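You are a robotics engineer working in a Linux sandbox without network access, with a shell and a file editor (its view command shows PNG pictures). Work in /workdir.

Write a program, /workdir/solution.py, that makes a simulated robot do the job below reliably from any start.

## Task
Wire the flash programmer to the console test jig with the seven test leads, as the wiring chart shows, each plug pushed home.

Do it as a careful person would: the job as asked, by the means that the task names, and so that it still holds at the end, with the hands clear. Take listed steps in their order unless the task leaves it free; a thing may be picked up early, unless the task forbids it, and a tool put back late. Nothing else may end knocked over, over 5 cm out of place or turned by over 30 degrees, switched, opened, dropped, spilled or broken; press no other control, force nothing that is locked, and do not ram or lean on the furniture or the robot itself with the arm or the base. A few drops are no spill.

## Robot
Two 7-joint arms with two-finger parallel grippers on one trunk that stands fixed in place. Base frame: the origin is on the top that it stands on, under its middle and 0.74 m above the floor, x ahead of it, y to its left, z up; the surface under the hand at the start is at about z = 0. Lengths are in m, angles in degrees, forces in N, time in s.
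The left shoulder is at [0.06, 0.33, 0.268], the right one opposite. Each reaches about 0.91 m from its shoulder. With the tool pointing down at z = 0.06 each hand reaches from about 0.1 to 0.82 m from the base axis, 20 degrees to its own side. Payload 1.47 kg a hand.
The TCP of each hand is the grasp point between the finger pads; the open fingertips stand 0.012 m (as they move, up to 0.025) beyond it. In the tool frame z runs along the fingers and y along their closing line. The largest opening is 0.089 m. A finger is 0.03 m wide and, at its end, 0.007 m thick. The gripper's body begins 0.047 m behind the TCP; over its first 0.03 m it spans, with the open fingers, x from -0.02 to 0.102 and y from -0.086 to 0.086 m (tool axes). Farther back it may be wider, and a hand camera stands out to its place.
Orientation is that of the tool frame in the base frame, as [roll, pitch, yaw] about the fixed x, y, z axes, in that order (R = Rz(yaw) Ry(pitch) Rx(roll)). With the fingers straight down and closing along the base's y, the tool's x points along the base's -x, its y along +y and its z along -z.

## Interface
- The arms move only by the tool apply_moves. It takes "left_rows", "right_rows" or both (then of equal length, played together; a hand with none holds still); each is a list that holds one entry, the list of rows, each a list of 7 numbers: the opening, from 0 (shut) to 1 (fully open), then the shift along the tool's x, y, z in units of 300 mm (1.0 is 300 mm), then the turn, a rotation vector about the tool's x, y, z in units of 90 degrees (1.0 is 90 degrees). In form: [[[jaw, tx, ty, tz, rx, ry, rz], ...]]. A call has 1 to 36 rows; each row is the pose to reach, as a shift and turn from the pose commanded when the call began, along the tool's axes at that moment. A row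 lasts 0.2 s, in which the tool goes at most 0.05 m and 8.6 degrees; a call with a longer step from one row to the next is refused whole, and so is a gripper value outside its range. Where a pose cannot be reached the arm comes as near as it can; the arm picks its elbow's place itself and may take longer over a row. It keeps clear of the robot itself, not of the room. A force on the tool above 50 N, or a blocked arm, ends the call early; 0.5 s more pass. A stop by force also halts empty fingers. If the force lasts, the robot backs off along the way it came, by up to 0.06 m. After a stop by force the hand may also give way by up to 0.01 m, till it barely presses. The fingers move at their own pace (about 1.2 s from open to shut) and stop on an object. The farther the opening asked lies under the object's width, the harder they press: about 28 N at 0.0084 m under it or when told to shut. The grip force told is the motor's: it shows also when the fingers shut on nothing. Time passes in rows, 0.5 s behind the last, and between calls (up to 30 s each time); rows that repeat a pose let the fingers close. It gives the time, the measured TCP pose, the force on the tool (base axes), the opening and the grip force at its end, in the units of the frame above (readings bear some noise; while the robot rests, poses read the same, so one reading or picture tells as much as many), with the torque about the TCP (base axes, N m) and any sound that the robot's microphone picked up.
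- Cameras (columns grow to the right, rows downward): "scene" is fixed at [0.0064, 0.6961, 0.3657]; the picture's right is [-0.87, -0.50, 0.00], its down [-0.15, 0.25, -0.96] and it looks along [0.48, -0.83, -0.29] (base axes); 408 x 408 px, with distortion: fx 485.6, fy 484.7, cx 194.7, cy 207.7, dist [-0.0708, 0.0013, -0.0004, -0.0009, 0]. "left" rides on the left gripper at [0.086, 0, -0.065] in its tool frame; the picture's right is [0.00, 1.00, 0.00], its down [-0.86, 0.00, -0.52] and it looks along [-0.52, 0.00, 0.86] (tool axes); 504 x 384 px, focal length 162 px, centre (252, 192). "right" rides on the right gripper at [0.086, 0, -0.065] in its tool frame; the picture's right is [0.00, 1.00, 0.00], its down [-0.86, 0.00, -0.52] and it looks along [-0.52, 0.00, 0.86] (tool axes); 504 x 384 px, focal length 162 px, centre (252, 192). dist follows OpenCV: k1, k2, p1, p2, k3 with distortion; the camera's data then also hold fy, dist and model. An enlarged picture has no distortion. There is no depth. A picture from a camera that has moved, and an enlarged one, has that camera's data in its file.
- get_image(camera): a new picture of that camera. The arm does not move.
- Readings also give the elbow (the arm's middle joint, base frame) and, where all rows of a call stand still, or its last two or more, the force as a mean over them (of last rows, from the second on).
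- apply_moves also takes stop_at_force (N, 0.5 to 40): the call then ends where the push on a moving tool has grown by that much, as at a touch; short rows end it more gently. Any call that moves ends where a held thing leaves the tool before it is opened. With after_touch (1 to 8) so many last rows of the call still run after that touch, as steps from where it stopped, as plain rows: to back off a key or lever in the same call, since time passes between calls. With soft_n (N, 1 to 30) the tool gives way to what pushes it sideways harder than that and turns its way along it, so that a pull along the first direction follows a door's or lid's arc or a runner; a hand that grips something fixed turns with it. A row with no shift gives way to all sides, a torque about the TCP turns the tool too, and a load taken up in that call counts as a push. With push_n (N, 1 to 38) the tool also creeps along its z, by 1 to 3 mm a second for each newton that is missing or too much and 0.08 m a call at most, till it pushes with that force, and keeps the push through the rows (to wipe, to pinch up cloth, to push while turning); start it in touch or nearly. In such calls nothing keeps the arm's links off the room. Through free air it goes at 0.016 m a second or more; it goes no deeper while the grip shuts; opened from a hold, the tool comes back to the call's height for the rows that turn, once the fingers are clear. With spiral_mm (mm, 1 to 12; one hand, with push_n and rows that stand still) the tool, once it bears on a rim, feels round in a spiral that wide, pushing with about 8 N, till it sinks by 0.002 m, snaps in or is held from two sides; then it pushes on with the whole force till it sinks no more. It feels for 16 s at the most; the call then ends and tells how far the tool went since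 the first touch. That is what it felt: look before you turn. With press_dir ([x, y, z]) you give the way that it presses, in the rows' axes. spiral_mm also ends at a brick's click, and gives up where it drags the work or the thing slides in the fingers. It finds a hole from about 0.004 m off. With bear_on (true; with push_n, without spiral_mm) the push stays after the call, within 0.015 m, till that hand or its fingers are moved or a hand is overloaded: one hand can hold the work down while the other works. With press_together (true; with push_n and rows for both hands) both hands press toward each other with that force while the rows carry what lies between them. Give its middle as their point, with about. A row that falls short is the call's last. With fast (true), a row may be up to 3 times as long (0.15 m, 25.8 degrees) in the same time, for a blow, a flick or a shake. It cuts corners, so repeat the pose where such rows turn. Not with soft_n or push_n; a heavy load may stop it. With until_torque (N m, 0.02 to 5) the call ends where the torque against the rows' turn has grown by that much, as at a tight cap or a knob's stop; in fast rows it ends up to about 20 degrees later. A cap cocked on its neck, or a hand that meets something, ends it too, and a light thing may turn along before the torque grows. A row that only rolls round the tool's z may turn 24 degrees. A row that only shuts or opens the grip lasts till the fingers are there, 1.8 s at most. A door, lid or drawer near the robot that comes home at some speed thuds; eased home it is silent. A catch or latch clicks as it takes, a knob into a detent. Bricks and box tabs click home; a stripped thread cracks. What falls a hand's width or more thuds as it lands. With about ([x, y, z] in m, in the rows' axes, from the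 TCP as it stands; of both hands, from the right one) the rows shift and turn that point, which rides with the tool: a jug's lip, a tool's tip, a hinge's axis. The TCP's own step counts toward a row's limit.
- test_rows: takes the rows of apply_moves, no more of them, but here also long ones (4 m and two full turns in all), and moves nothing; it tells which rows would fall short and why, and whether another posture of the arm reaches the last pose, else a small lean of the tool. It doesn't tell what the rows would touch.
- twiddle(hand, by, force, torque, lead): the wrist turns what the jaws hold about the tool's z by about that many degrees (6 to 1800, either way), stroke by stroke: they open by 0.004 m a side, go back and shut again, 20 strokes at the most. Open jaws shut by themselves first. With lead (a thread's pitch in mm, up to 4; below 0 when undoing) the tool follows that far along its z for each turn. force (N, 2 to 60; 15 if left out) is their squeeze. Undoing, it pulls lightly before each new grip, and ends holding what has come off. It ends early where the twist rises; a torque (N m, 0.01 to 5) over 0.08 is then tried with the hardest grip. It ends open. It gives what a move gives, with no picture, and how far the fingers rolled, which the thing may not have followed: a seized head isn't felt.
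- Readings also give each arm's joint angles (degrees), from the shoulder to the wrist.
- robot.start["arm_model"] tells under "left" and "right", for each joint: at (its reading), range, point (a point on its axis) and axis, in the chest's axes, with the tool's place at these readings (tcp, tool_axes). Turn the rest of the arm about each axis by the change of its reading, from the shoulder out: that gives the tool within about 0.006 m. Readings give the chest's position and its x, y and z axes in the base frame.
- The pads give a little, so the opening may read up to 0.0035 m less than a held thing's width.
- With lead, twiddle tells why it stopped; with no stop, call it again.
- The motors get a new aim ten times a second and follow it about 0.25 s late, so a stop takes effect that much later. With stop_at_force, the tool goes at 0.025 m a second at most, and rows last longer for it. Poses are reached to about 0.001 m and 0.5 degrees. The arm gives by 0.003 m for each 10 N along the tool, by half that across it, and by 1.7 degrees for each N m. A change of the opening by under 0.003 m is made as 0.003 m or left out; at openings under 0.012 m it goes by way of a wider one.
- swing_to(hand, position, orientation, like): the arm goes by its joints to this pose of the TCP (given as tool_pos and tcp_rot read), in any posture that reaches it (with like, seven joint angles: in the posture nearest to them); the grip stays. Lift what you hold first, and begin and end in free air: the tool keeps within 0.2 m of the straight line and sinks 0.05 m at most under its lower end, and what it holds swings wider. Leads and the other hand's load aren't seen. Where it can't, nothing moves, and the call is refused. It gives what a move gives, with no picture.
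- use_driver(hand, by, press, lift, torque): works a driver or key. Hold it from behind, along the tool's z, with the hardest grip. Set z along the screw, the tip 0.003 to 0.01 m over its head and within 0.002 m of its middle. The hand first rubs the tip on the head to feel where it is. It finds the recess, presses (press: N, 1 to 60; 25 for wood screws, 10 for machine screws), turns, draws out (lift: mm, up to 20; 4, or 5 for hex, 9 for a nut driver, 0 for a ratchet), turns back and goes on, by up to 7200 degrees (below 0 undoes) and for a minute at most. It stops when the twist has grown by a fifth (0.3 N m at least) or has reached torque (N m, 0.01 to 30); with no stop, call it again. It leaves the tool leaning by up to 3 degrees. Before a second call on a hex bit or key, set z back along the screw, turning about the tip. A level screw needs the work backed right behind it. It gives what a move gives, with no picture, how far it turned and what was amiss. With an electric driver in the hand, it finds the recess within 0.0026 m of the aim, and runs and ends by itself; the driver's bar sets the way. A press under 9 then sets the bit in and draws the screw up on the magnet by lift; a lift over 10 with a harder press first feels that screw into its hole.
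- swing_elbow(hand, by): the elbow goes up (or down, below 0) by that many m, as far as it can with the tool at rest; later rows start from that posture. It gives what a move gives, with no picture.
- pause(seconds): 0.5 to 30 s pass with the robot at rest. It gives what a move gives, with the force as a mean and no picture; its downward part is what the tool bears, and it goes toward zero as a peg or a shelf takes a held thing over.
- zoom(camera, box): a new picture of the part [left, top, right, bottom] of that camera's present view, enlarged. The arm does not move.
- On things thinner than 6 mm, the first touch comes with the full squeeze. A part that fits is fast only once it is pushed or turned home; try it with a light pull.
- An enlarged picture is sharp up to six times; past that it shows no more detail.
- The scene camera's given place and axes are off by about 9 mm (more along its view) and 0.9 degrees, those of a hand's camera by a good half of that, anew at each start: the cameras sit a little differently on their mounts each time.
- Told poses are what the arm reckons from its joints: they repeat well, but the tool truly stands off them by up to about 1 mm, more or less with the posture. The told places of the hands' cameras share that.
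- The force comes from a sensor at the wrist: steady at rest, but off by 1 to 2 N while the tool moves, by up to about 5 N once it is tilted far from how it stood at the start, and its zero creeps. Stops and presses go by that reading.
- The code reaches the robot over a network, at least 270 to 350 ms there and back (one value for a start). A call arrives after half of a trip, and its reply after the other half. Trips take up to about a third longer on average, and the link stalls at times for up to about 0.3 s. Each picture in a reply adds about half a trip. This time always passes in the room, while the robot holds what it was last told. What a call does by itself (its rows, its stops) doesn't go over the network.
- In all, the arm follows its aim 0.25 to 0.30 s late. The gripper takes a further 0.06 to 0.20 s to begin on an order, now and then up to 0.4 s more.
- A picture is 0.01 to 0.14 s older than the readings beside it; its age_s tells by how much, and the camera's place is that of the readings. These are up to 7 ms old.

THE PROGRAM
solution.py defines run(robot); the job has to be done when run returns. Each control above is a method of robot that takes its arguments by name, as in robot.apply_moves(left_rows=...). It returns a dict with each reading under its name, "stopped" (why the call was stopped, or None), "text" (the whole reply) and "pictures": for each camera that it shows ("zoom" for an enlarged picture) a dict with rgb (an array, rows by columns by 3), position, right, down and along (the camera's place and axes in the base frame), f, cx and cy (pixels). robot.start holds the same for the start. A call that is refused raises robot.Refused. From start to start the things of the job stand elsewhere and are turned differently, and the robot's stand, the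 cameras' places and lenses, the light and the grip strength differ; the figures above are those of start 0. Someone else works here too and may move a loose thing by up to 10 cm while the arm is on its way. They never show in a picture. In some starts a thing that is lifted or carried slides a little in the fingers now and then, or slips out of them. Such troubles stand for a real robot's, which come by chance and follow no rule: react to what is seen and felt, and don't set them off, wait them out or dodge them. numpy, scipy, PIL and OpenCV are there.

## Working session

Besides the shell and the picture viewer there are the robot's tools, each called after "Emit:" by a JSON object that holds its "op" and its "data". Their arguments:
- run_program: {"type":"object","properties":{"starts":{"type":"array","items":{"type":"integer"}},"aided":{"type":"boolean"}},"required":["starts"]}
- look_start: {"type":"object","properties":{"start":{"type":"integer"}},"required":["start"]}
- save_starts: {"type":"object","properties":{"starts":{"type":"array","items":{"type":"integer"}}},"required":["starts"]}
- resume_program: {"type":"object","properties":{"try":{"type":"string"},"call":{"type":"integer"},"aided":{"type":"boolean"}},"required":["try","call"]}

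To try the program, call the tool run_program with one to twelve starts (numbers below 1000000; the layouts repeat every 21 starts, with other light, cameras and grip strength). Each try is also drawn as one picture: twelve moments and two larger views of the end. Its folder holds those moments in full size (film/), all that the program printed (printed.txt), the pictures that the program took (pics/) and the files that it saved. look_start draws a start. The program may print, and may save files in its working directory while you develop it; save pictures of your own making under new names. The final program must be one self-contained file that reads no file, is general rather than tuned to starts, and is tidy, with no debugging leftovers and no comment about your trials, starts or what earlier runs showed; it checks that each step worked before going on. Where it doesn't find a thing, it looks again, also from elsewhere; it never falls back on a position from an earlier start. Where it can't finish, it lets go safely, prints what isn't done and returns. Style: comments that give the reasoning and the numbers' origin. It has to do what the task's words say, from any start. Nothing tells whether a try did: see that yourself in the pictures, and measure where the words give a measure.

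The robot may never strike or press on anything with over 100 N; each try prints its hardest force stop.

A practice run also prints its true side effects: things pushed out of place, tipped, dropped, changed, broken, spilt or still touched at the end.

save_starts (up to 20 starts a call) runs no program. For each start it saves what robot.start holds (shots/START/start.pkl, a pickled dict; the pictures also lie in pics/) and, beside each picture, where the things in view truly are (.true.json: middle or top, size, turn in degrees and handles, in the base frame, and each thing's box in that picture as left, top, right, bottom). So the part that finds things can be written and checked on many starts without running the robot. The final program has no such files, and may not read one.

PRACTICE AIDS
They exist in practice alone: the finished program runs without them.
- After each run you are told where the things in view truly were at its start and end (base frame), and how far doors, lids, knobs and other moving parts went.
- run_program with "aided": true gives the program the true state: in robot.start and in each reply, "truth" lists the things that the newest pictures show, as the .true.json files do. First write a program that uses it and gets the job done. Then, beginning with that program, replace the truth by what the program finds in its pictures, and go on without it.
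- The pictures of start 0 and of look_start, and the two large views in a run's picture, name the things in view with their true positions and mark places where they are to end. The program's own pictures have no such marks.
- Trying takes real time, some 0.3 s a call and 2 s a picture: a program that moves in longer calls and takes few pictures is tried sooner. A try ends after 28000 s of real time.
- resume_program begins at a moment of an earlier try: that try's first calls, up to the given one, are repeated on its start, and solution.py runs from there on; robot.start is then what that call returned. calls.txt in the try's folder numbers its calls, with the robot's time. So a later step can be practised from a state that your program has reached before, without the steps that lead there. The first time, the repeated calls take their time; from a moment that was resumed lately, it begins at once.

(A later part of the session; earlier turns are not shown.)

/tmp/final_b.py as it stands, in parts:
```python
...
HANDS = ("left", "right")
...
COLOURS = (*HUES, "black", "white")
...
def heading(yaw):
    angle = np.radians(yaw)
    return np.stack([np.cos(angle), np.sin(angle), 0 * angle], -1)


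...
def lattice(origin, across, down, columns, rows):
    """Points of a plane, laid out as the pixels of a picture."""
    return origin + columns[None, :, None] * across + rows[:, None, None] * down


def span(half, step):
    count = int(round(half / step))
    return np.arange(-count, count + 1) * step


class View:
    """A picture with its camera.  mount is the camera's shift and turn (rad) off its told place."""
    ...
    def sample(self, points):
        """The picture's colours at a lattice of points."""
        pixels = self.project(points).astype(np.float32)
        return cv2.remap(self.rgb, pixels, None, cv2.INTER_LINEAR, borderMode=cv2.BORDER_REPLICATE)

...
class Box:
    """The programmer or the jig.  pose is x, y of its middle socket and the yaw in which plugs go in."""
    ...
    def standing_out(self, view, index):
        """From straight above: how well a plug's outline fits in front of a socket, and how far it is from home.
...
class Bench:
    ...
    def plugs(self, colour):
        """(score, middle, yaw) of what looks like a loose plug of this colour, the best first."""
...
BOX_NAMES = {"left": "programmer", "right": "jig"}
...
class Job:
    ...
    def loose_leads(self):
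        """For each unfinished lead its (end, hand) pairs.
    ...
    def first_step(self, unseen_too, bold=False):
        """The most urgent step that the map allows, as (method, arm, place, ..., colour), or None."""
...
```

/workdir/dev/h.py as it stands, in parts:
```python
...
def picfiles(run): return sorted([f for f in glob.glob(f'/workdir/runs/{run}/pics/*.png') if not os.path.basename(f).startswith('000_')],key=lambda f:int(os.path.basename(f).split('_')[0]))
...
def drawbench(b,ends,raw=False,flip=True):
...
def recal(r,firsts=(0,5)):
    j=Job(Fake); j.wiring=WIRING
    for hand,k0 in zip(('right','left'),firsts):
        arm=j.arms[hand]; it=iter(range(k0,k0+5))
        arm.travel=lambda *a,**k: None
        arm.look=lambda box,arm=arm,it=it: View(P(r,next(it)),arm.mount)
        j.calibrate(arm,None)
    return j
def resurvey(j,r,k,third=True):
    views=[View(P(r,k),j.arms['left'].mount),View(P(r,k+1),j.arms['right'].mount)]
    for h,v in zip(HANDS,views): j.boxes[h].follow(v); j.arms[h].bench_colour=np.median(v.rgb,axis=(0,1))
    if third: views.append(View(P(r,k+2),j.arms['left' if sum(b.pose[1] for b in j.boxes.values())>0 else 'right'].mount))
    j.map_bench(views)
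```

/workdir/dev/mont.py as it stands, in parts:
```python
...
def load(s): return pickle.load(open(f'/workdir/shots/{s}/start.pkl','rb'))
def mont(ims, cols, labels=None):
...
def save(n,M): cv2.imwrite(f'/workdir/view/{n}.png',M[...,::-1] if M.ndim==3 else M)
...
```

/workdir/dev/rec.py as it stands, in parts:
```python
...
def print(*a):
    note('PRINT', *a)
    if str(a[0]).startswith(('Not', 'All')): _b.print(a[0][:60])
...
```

View /workdir/view/a.png

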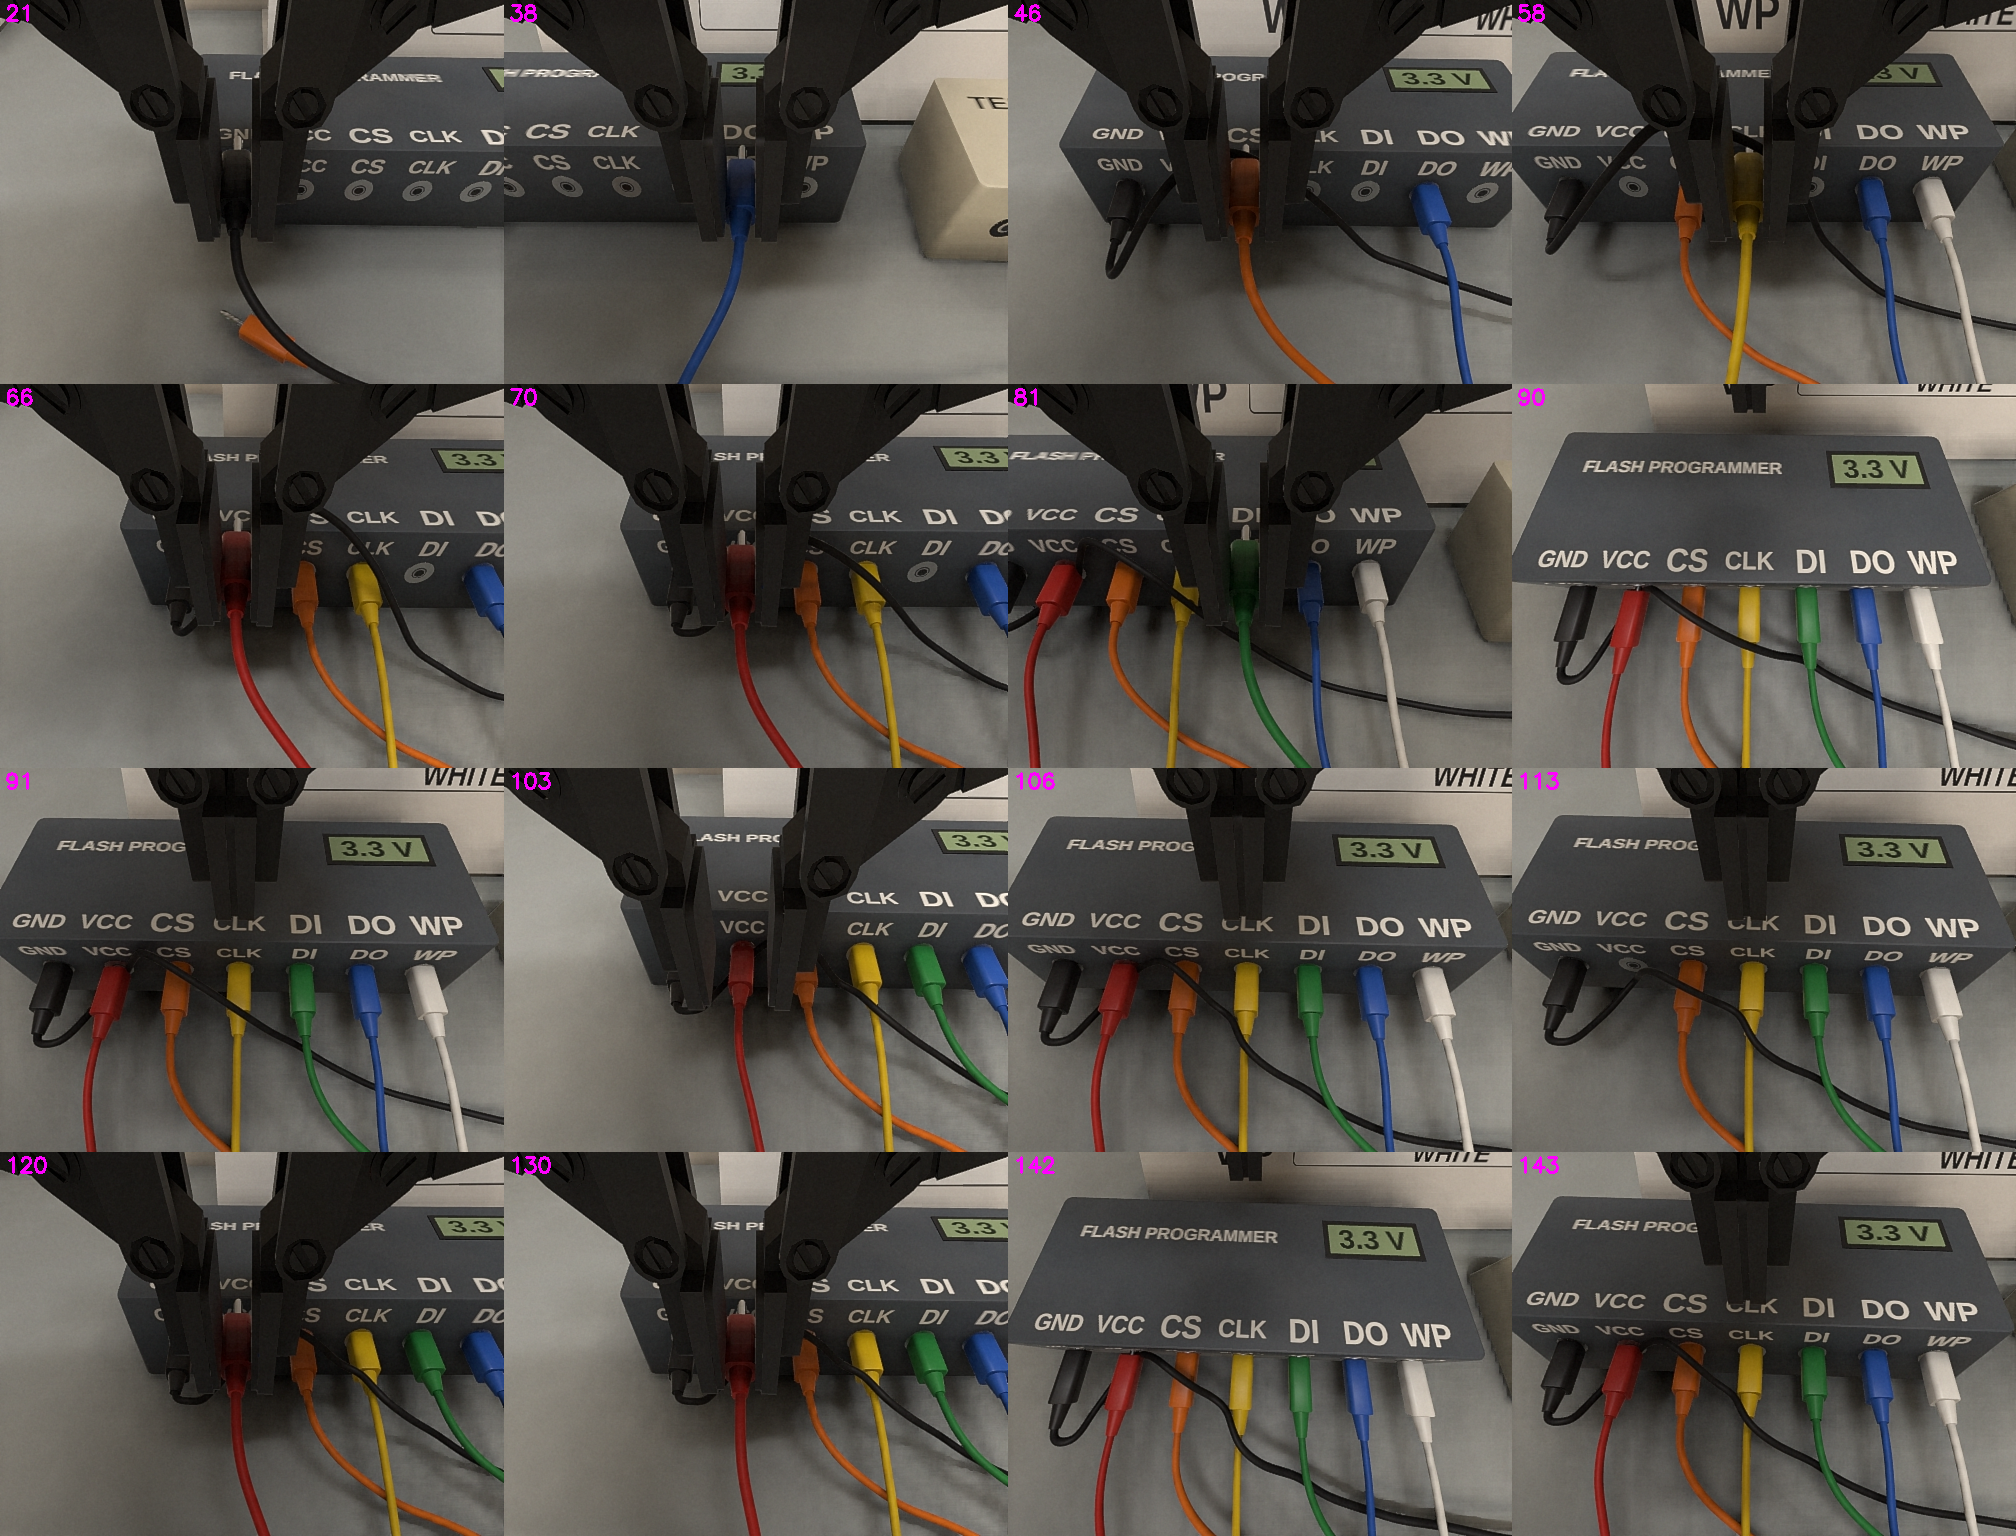

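```bash
cd /workdir && cat > dev/insp2.py <<'E'
from dev.h import *
res=pickle.load(open('/tmp/insp.pkl','rb'))
rows=[]
for r,k,h,pose,m in res:
    b=Box(BOX_NAMES[h],pose); top=View(P(r,k),m); fr=View(P(r,k+1),m)
    for i in range(7):
        a=b.standing_out(top,i); c=b.standing_out(fr,i)
        rows.append((*a,*c))
        if abs(a[1])>0.0009 or a[0]<0.4: print(r,k,h,i,'top %.2f %.1f  front %.2f %.1f'%(a[0],a[1]*1e3,c[0],c[1]*1e3))
rows=np.array(rows)*[1,1e3,1,1e3]
print(np.percentile(rows,[1,5,25,50,75,95,99],axis=0))
E
python -m dev.insp2
```

```text
022_start153 89 right 2 top 0.48 1.5  front 0.48 2.7
023_start179 83 right 2 top 0.40 0.0  front 0.34 0.4
023_start182 80 right 2 top 0.29 0.0  front 0.36 1.2
030_start1058 78 right 4 top 0.39 0.5  front 0.45 1.6
030_start1103 81 left 2 top 0.38 -0.1  front 0.41 -1.5
030_start1103 81 left 3 top 0.69 2.6  front 0.64 3.8
030_start1103 81 left 4 top 0.60 2.2  front 0.54 2.9
030_start1103 89 left 2 top 0.38 -0.2  front 0.40 -1.5
030_start1103 89 left 3 top 0.69 2.1  front 0.67 3.4
030_start1103 89 left 4 top 0.60 1.6  front 0.56 2.6
030_start1103 92 right 2 top 0.39 0.3  front 0.38 2.2
032_start2001 90 left 1 top 0.50 2.3  front 0.47 3.5
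032_start2001 90 left 3 top 0.44 1.6  front 0.47 1.0
032_start2001 90 left 4 top 0.37 0.1  front 0.47 0.6
032_start2001 98 left 1 top 0.54 2.1  front 0.50 2.8
032_start2001 105 left 1 top 0.53 2.1  front 0.45 3.1
032_start2001 112 left 1 top 0.05 2.6  front 0.02 11.0
032_start2001 122 left 1 top 0.05 2.3  front 0.02 10.7
032_start2001 132 left 1 top 0.04 6.0  front 0.01 10.2
032_start2001 142 left 1 top 0.54 2.2  front 0.48 3.0
032_start2004 81 left 4 top 0.26 0.5  front 0.34 1.4
032_start2004 81 left 5 top 0.37 1.7  front 0.36 2.0
032_start2004 88 left 4 top 0.28 0.2  front 0.34 1.6
032_start2004 88 left 5 top 0.36 1.3  front 0.36 1.8
032_start2004 95 left 4 top 0.25 0.1  front 0.36 0.6
032_start2004 95 left 5 top 0.35 -0.3  front 0.30 1.6
032_start2004 95 left 6 top 0.36 -0.3  front 0.32 -1.9
032_start2007 80 left 4 top 0.39 -0.6  front 0.55 0.2
032_start2009 90 right 2 top 0.35 0.4  front 0.41 0.9
032_start2010 81 right 3 top 0.39 3.4  front 0.45 1.4
032_start2010 88 right 3 top 0.09 2.6  front 0.08 5.1
032_start2010 98 right 3 top 0.08 -0.1  front 0.05 4.8
032_start2010 98 right 6 top 0.40 0.1  front 0.34 -0.6
[[ 0.3054 -0.7098  0.3417 -1.9252]
 [ 0.4335 -0.5227  0.405  -0.8314]
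 [ 0.5235 -0.2784  0.4733  0.0739]
 [ 0.5689 -0.0981  0.5466  0.6709]
 [ 0.6077  0.0887  0.5965  1.0763]
 [ 0.6672  0.3933  0.6432  1.5114]
 [ 0.6889  2.1443  0.6736  3.1159]]
```

```bash
cd /workdir && cat > /tmp/t.py <<'E'
from dev.h import *
r='032_start2010'
j=recal(r); j.home={(c,h) for c in COLOURS for h in HANDS}-{('blue','right')}
ims=[]
for k in (90,100):
  for third in (False,True):
    resurvey(j,r,k,third)
    os.environ['NOTE']='1'
    print('----',k,third)
    print(j.bench.plugs('blue'))
    s=j.first_step(True); print(s and (s[0].__name__,s[2:]))
    s=j.first_step(True,True); print(s and (s[0].__name__,s[2:]))
    del os.environ['NOTE']
    ims.append(drawbench(j.bench,[e for l in j.loose_leads() for e,h in l],raw=True)[60:400,200:800])
save('a',cv2.resize(mont(ims,2),None,fx=1.5,fy=1.5))
save('b',np.hstack([P('022_start153',89)['rgb'][::-1,::-1],P('022_start153',90)['rgb'][::-1,::-1]]))
E
PYTHONPATH=. python /tmp/t.py | cut -c1-220
```

```text
Traceback (most recent call last):
  File "/tmp/t.py", line 1, in <module>
    from dev.h import *
  File "/workdir/dev/h.py", line 3, in <module>
    from mont import mont,save
  File "/workdir/dev/mont.py", line 1, in <module>
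    import pickle, numpy as np, cv2, sys
ModuleNotFoundError: No module named 'cv2'
```

View /workdir/view/a.png

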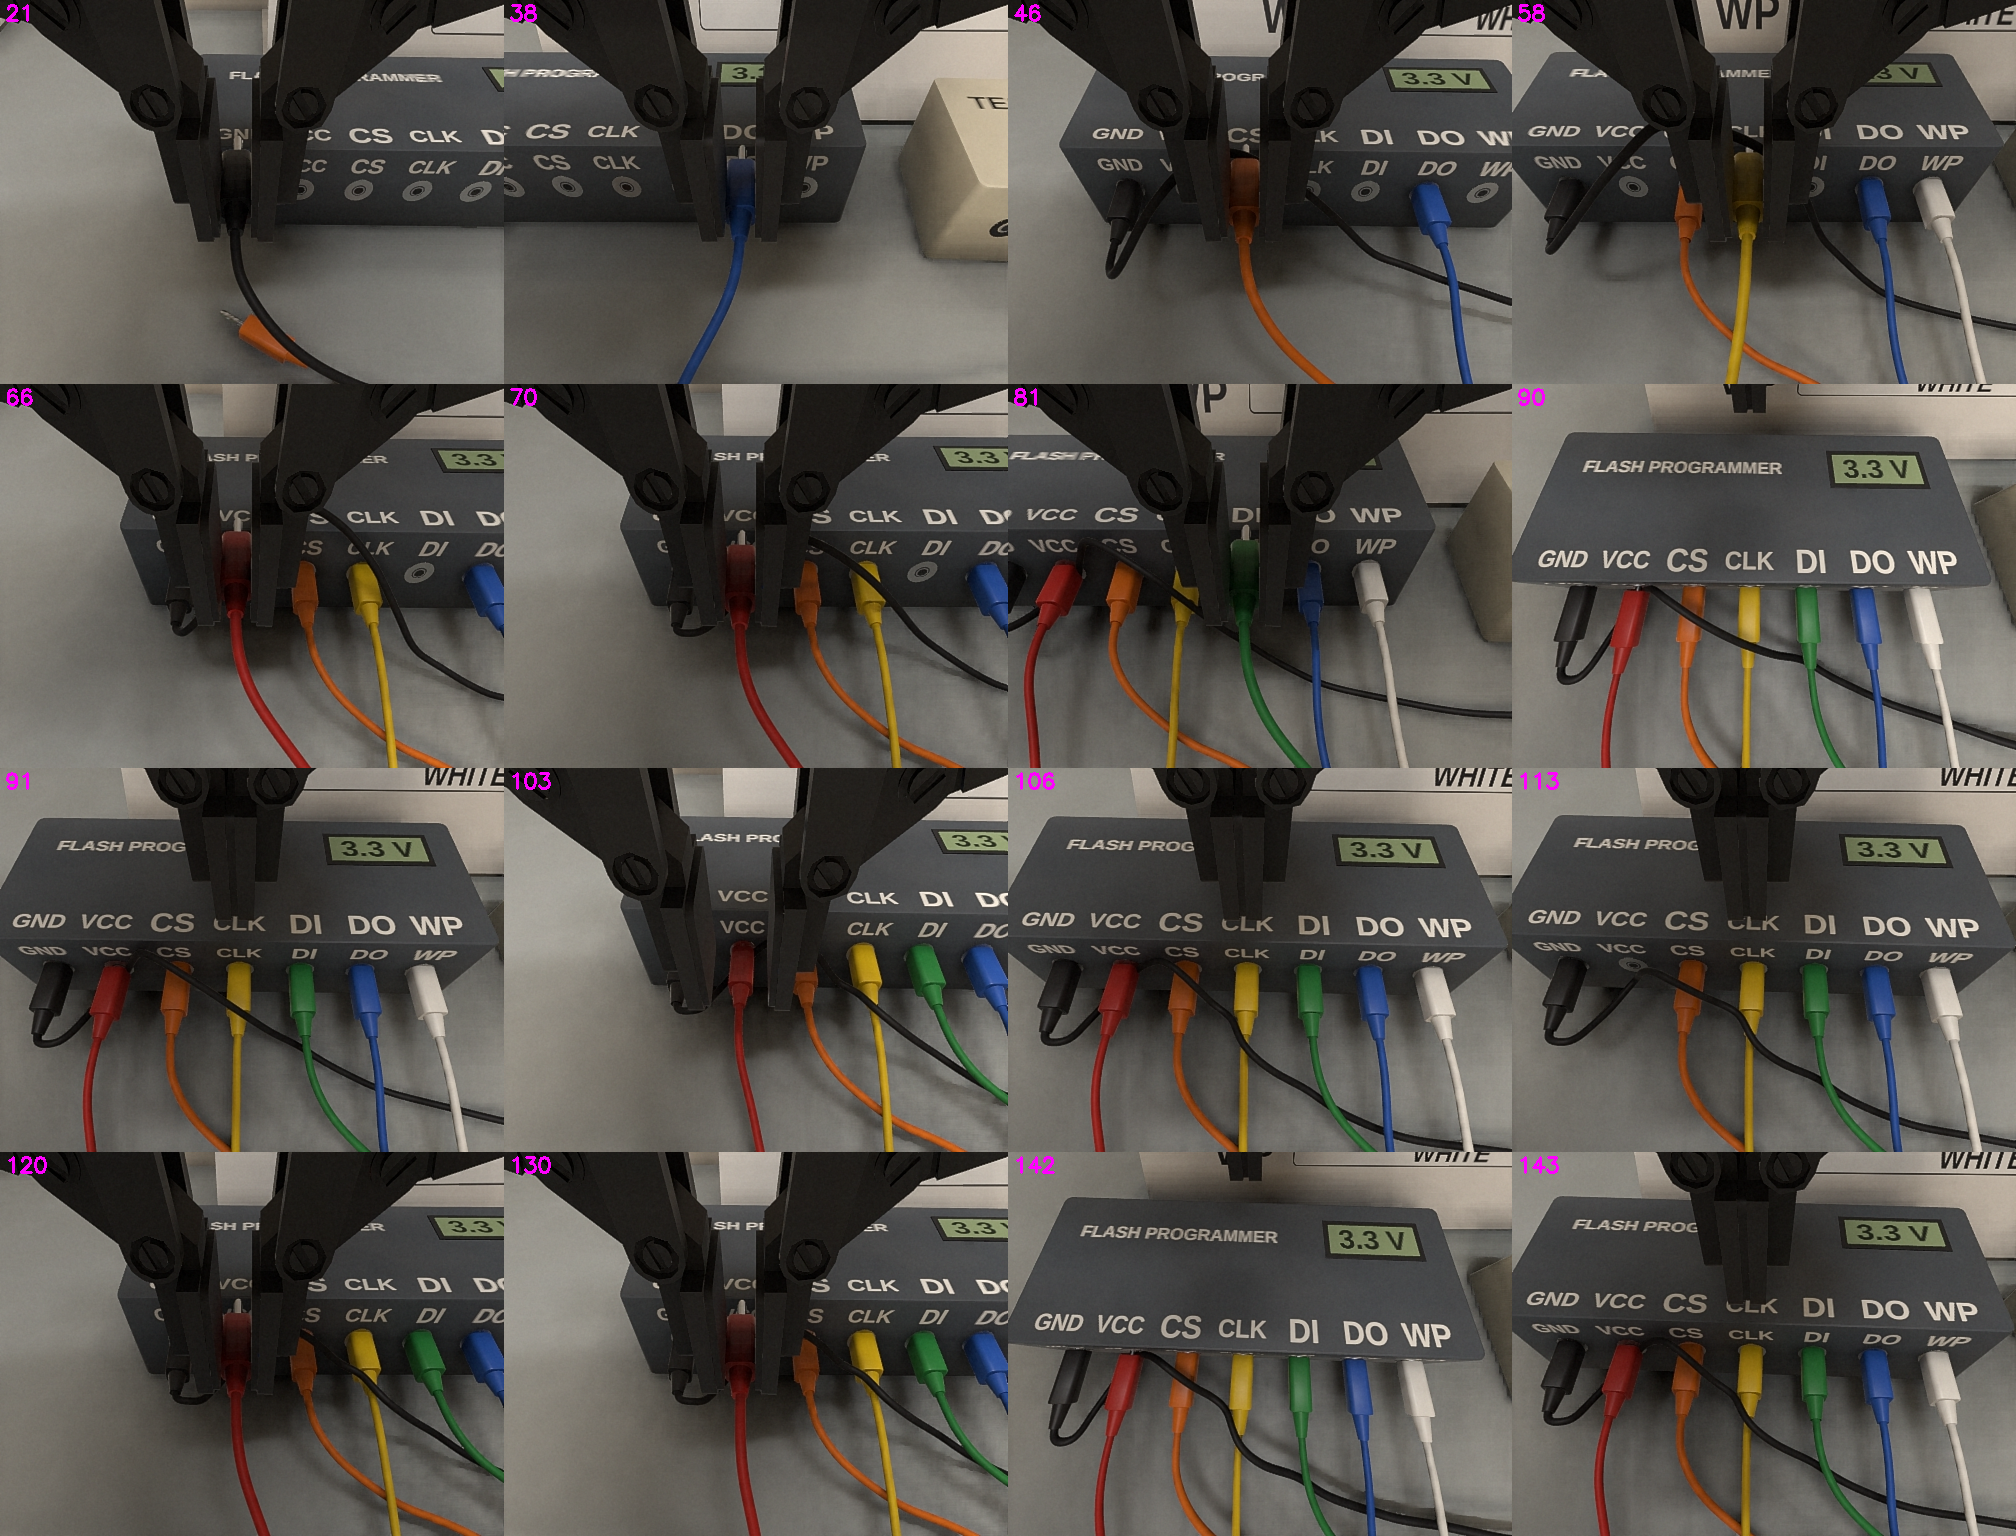

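View /workdir/view/b.png

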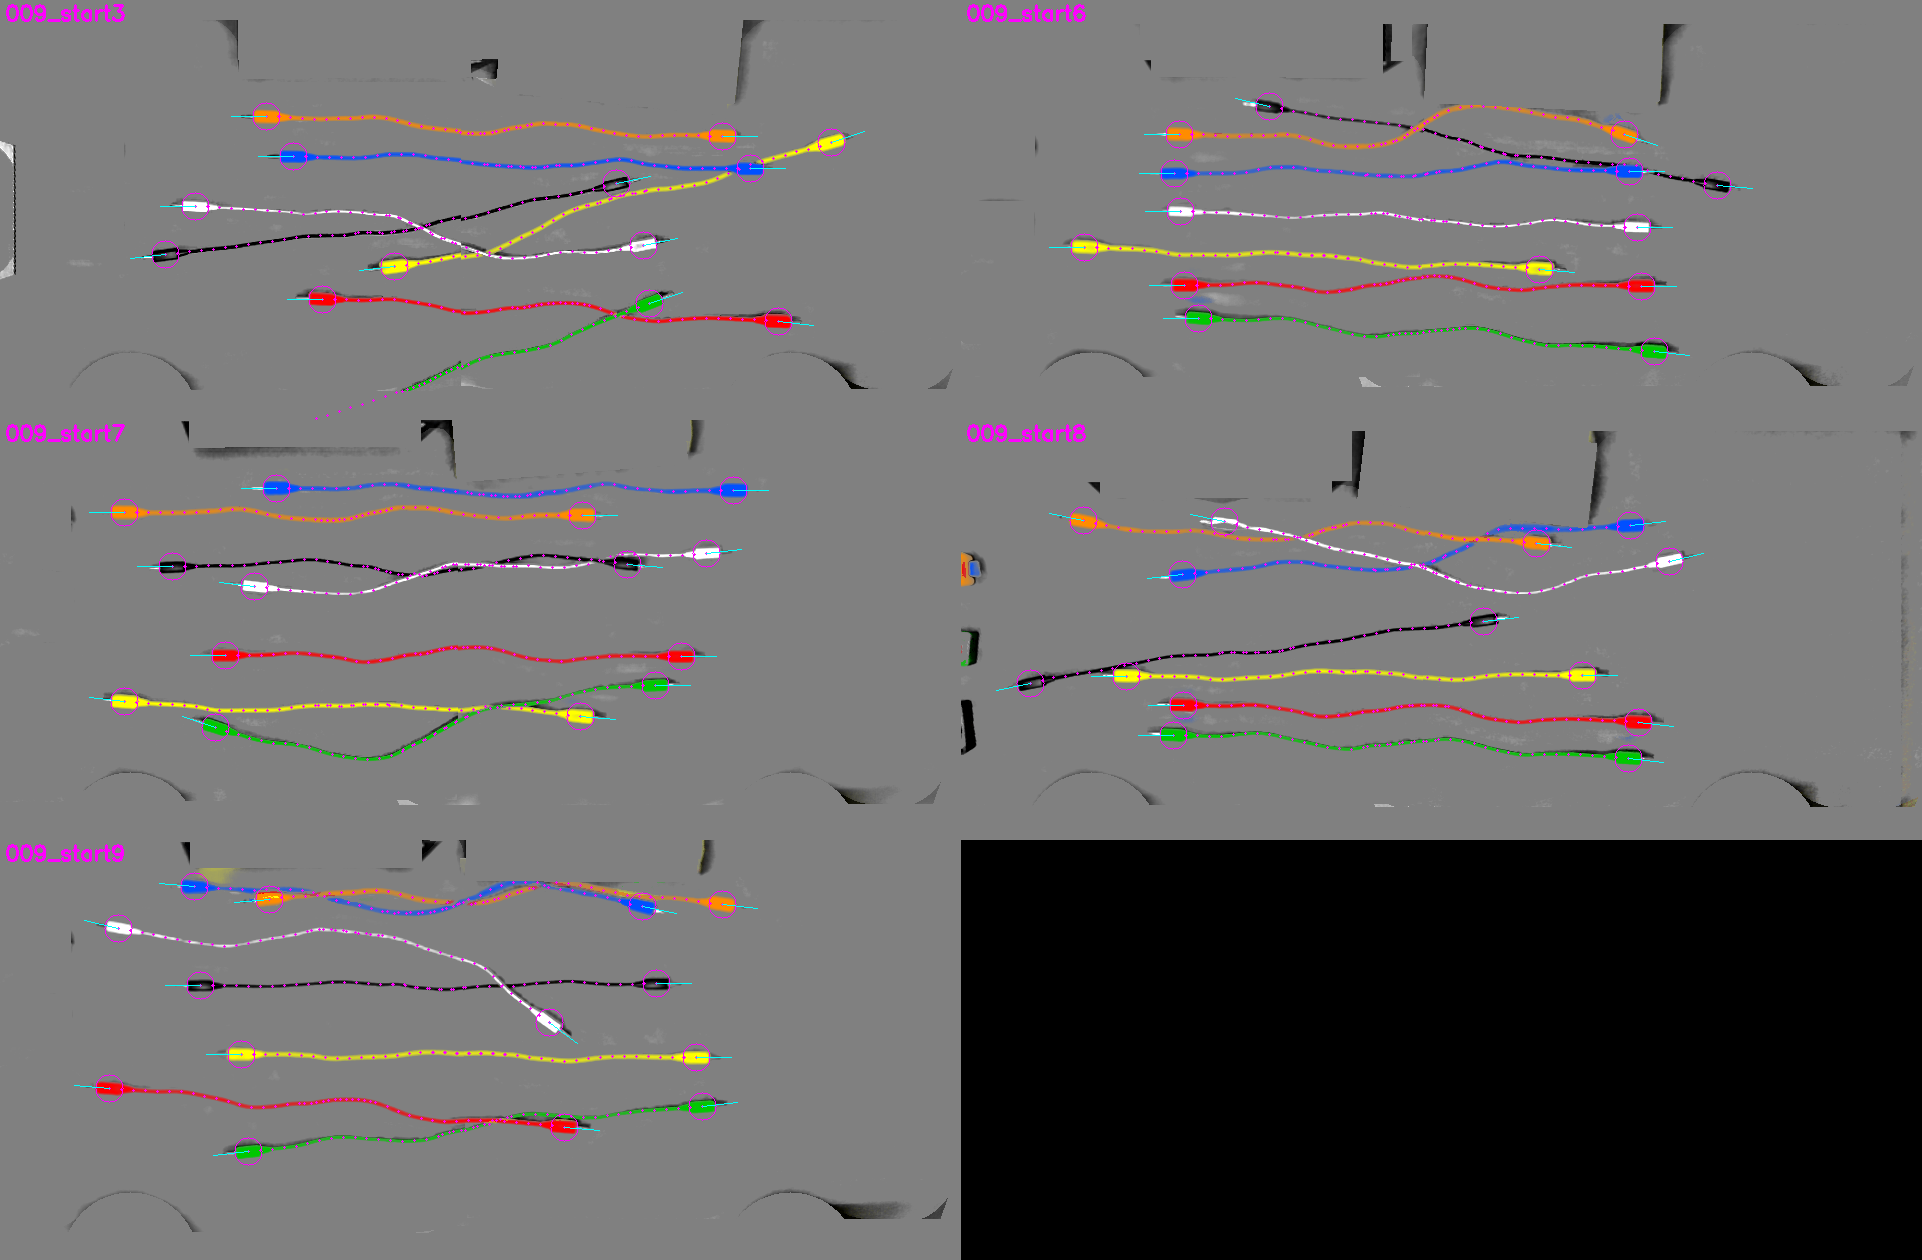

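```bash
cd /workdir && cp /tmp/t.py dev/t.py && python -m dev.t | cut -c1-220
```

```text
---- 90 False
[(np.float32(0.9326913), array([ 0.3333, -0.2036,  0.0055]), np.float64(204.0)), (np.float32(0.66440034), array([0.392 , 0.086 , 0.0055]), np.float64(0.0)), (np.float32(0.35624546), array([ 0.336 , -0.014 ,  0.0055]), np
   cand blue 0.9326913 [ 0.3333 -0.2036  0.0055] 204.0 0.19444444444444445 False
   cand blue 0.35624546 [ 0.336  -0.014   0.0055] 84.0 0.8333333333333334 False
   cand blue 0.34155688 [ 0.3625 -0.1867  0.0055] 36.0 0.1111111111111111 False
   cand blue 0.31244713 [ 0.333  -0.0499  0.0055] 264.0 0.6388888888888888 False
   cand blue 0.29964775 [0.3485 0.0762 0.0055] 204.0 0.16666666666666666 False
   cand blue 0.29218805 [0.394  0.169  0.0055] 0.0 0.027777777777777776 False
   cand blue 0.280385 [0.372  0.085  0.0055] 180.0 0.05555555555555555 False
NOGRASP blue [ 0.336  -0.014   0.0055]
None
   cand blue 0.9326913 [ 0.3333 -0.2036  0.0055] 204.0 0.19444444444444445 False
   cand blue 0.35624546 [ 0.336  -0.014   0.0055] 84.0 0.8333333333333334 False
   cand blue 0.34155688 [ 0.3625 -0.1867  0.0055] 36.0 0.1111111111111111 False
   cand blue 0.31244713 [ 0.333  -0.0499  0.0055] 264.0 0.6388888888888888 False
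   cand blue 0.29964775 [0.3485 0.0762 0.0055] 204.0 0.16666666666666666 False
   cand blue 0.29218805 [0.394  0.169  0.0055] 0.0 0.027777777777777776 False
   cand blue 0.280385 [0.372  0.085  0.0055] 180.0 0.05555555555555555 False
NOGRASP blue [ 0.336  -0.014   0.0055]
None
---- 90 True
[(np.float32(0.7497759), array([ 0.333 , -0.209 ,  0.0055]), np.float64(174.0)), (np.float32(0.7028332), array([0.392 , 0.1018, 0.0055]), np.float64(6.0)), (np.float32(0.37554878), array([0.395 , 0.183 , 0.0055]), np.flo
   cand blue 0.7497759 [ 0.333  -0.209   0.0055] 174.0 0.9166666666666666 True
   cand blue 0.37554878 [0.395  0.183  0.0055] 0.0 0.05555555555555555 False
   cand blue 0.35528043 [ 0.333  -0.056   0.0055] 90.0 0.8888888888888888 False
   cand blue 0.3466832 [ 0.335  -0.03    0.0055] 90.0 0.9722222222222222 False
   cand blue 0.33631736 [0.3697 0.0988 0.0055] 186.0 0.05555555555555555 False
   cand blue 0.3321504 [ 0.332  -0.116   0.0055] 270.0 0.8333333333333334 False
   cand blue 0.3141875 [ 0.357  -0.208   0.0055] 0.0 0.08333333333333333 False
NOGRASP blue [ 0.333  -0.209   0.0055]
   plan 30 0.012021221358137943 1.8441684803752127 [0.25   0.07   0.0055] [ 0.3165 -0.0916  0.0055]
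seen
('draw', (array([ 0.3308, -0.0986,  0.0055]), np.float64(-95.4989712112163), array([0.25  , 0.07  , 0.0055]), np.float64(27.869242796445633), 'blue'))
   cand blue 0.7497759 [ 0.333  -0.209   0.0055] 174.0 0.9166666666666666 True
   cand blue 0.37554878 [0.395  0.183  0.0055] 0.0 0.05555555555555555 False
   cand blue 0.35528043 [ 0.333  -0.056   0.0055] 90.0 0.8888888888888888 False
   cand blue 0.3466832 [ 0.335  -0.03    0.0055] 90.0 0.9722222222222222 False
   cand blue 0.33631736 [0.3697 0.0988 0.0055] 186.0 0.05555555555555555 False
   cand blue 0.3321504 [ 0.332  -0.116   0.0055] 270.0 0.8333333333333334 False
   cand blue 0.3141875 [ 0.357  -0.208   0.0055] 0.0 0.08333333333333333 False
NOGRASP blue [ 0.333  -0.209   0.0055]
   plan 30 0.012021221358137943 1.8441684803752127 [0.25   0.07   0.0055] [ 0.3165 -0.0916  0.0055]
seen
('draw', (array([ 0.3308, -0.0986,  0.0055]), np.float64(-95.4989712112163), array([0.25  , 0.07  , 0.0055]), np.float64(27.869242796445633), 'blue'))
---- 100 False
[(np.float32(0.9178989), array([ 0.3332, -0.2038,  0.0055]), np.float64(204.0)), (np.float32(0.66995525), array([0.392 , 0.086 , 0.0055]), np.float64(0.0)), (np.float32(0.34729138), array([ 0.339 , -0.014 ,  0.0055]), np
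   cand blue 0.9178989 [ 0.3332 -0.2038  0.0055] 204.0 0.2777777777777778 False
   cand blue 0.34729138 [ 0.339  -0.014   0.0055] 84.0 0.8055555555555556 False
   cand blue 0.33616477 [ 0.3611 -0.1897  0.0055] 30.0 0.1111111111111111 False
   cand blue 0.32799926 [ 0.3358 -0.05    0.0055] 264.0 0.6666666666666666 False
   cand blue 0.3186185 [0.394  0.169  0.0055] 0.0 0.027777777777777776 False
   cand blue 0.2834245 [0.3697 0.0848 0.0055] 186.0 0.05555555555555555 False
NOGRASP blue [ 0.339  -0.014   0.0055]
None
   cand blue 0.9178989 [ 0.3332 -0.2038  0.0055] 204.0 0.2777777777777778 False
   cand blue 0.34729138 [ 0.339  -0.014   0.0055] 84.0 0.8055555555555556 False
   cand blue 0.33616477 [ 0.3611 -0.1897  0.0055] 30.0 0.1111111111111111 False
   cand blue 0.32799926 [ 0.3358 -0.05    0.0055] 264.0 0.6666666666666666 False
   cand blue 0.3186185 [0.394  0.169  0.0055] 0.0 0.027777777777777776 False
   cand blue 0.2834245 [0.3697 0.0848 0.0055] 186.0 0.05555555555555555 False
NOGRASP blue [ 0.339  -0.014   0.0055]
None
---- 100 True
[(np.float32(0.71370167), array([ 0.332 , -0.208 ,  0.0055]), np.float64(180.0)), (np.float32(0.66827184), array([0.394 , 0.103 , 0.0055]), np.float64(6.0)), (np.float32(0.38817015), array([ 0.338 , -0.028 ,  0.0055]), n
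   cand blue 0.71370167 [ 0.332  -0.208   0.0055] 180.0 0.7777777777777778 True
   cand blue 0.38817015 [ 0.338  -0.028   0.0055] 90.0 0.8611111111111112 False
   cand blue 0.38286948 [ 0.3384 -0.056   0.0055] 84.0 0.75 False
   cand blue 0.34977284 [0.395  0.1838 0.0055] 6.0 0.05555555555555555 False
   cand blue 0.34712508 [ 0.334  -0.117   0.0055] 270.0 0.8888888888888888 False
   cand blue 0.3225242 [ 0.385  -0.029   0.0055] 0.0 0.75 False
   cand blue 0.28815034 [ 0.3586 -0.206   0.0055] 12.0 0.08333333333333333 False
NOGRASP blue [ 0.332  -0.208   0.0055]
None
   cand blue 0.71370167 [ 0.332  -0.208   0.0055] 180.0 0.7777777777777778 True
   cand blue 0.38817015 [ 0.338  -0.028   0.0055] 90.0 0.8611111111111112 False
   cand blue 0.38286948 [ 0.3384 -0.056   0.0055] 84.0 0.75 False
   cand blue 0.34977284 [0.395  0.1838 0.0055] 6.0 0.05555555555555555 False
   cand blue 0.34712508 [ 0.334  -0.117   0.0055] 270.0 0.8888888888888888 False
   cand blue 0.3225242 [ 0.385  -0.029   0.0055] 0.0 0.75 False
   cand blue 0.28815034 [ 0.3586 -0.206   0.0055] 12.0 0.08333333333333333 False
NOGRASP blue [ 0.332  -0.208   0.0055]
None
```

```bash
cd /workdir && grep -l "Laying" runs/0[23]*/printed.txt; cat runs/02[23]*/printed.txt runs/030*/printed.txt runs/032*/printed.txt | sed -E 's/(red|orange|yellow|green|blue|black|white)/C/; s/left|right/H/; s/[0-9]+\.[0-9]/N/; s/programmer|jig/B/' | grep -E "^(Trying|Laying|The|Begin|Not|All|Stop|Look)" | sort | uniq -c | sort -rn; cat dev/mkres.py; cat build.sh
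```

```text
runs/023_start173/printed.txt
runs/023_start174/printed.txt
runs/032_start2006/printed.txt
runs/032_start2010/printed.txt
     45 All fourteen plugs are home.
     16 Trying again: the lead in the H hand did not come along
     13 The C plug does not look quite home in the B.
      8 Trying again: the plug did not snap into the B
      6 Trying again: the H fingers shut to N mm
      5 Trying again: another lead is in the way at the C plug
      5 Laying the C plug down where it is: the lead in the H hand did not come along
      4 Trying again: the H hand met something on its way down
      4 Trying again: the C cable is no longer there
      2 Not home: C in the B
      1 Trying again: the pin did not find its socket in the B
      1 Trying again: the C plug is no longer there
      1 Not done: C in the B, yellow in the programmer, white in the jig
      1 Looking again: the chart could not be read
import sys,pickle,base64
r=sys.argv[1]
st=pickle.load(open(f'/workdir/shots/{r.split("start")[1]}/start.pkl','rb'))
st={'arm_model':st['arm_model'],'chest position':st['chest position']}
blob=base64.b64encode(pickle.dumps((st,pickle.load(open(f'/workdir/runs/{r}/cal.pkl','rb')),pickle.load(open(f'/workdir/runs/{r}/surveys.pkl','rb'))[-1])))
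open('/workdir/solution.py','a').write(f'''
import pickle as _p, base64 as _64
_st,(_M,_B),_D=_p.loads(_64.b64decode({blob!r}))
_init=Job.__init__
def _i(self,robot):
    robot.start=dict(robot.start,**_st); robot.start['pictures']={{h:dict(rgb=np.zeros((2,2,3))) for h in HANDS}}; _init(self,robot)
Job.__init__=_i
def _prep(self):
    self.wiring=_D['wiring']; self.home={{(c,h) for c in COLOURS for h in HANDS}}
    for h in HANDS:
        b=Box(BOX_NAMES[h],_D['poses'][h]); b.labels,b.top=_B[h][1:]; self.boxes[h]=b; self.arms[h].mount=_M[h]
    self.firmed.update([('yellow','left'),('green','left')])
Job.prepare=_prep
def snapshot(arm): arm.look(SOCKET_VIEW)
''')
#!/bin/sh
cd /workdir && cat parts/*.py dev/rec.py > solution.py && python -m py_compile solution.py && echo built
```

View /workdir/view/b.png

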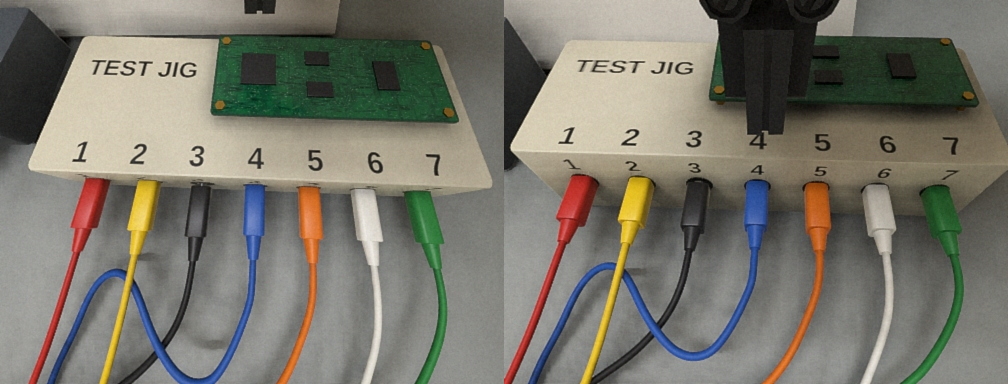

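```bash
cd /workdir && cat > dev/t.py <<'E'
from dev.h import *
ims=[];labs=[]
def go(r,ks):
    j=recal(r)
    for k in ks:
        views=[View(P(r,k),j.arms['left'].mount),View(P(r,k+1),j.arms['right'].mount)]
        pts=lattice(np.array([0.33,0.04,0.0055]),heading(-90),heading(180),span(0.33,0.001),span(0.11,0.001))
        ims.append(np.ascontiguousarray(np.where(pts[...,1:2]>0,views[0].sample(pts),views[1].sample(pts)))); labs.append(f'{r[9:]} {k}')
def sv(r):
    F=[round(json.load(open(f[:-4]+'.json'))['f']) for f in picfiles(r)]
    return [k for k in range(1,len(F)-1) if F[k]==249==F[k+1] and F[k-1]!=249]
go('032_start2001',sv('032_start2001')[:6])
go('030_start1103',sv('030_start1103')[:9])
go('032_start2010',sv('032_start2010')[:6])
save('a',mont(ims,3,labs))
E
python -m dev.t
```

```text
(no output)
```

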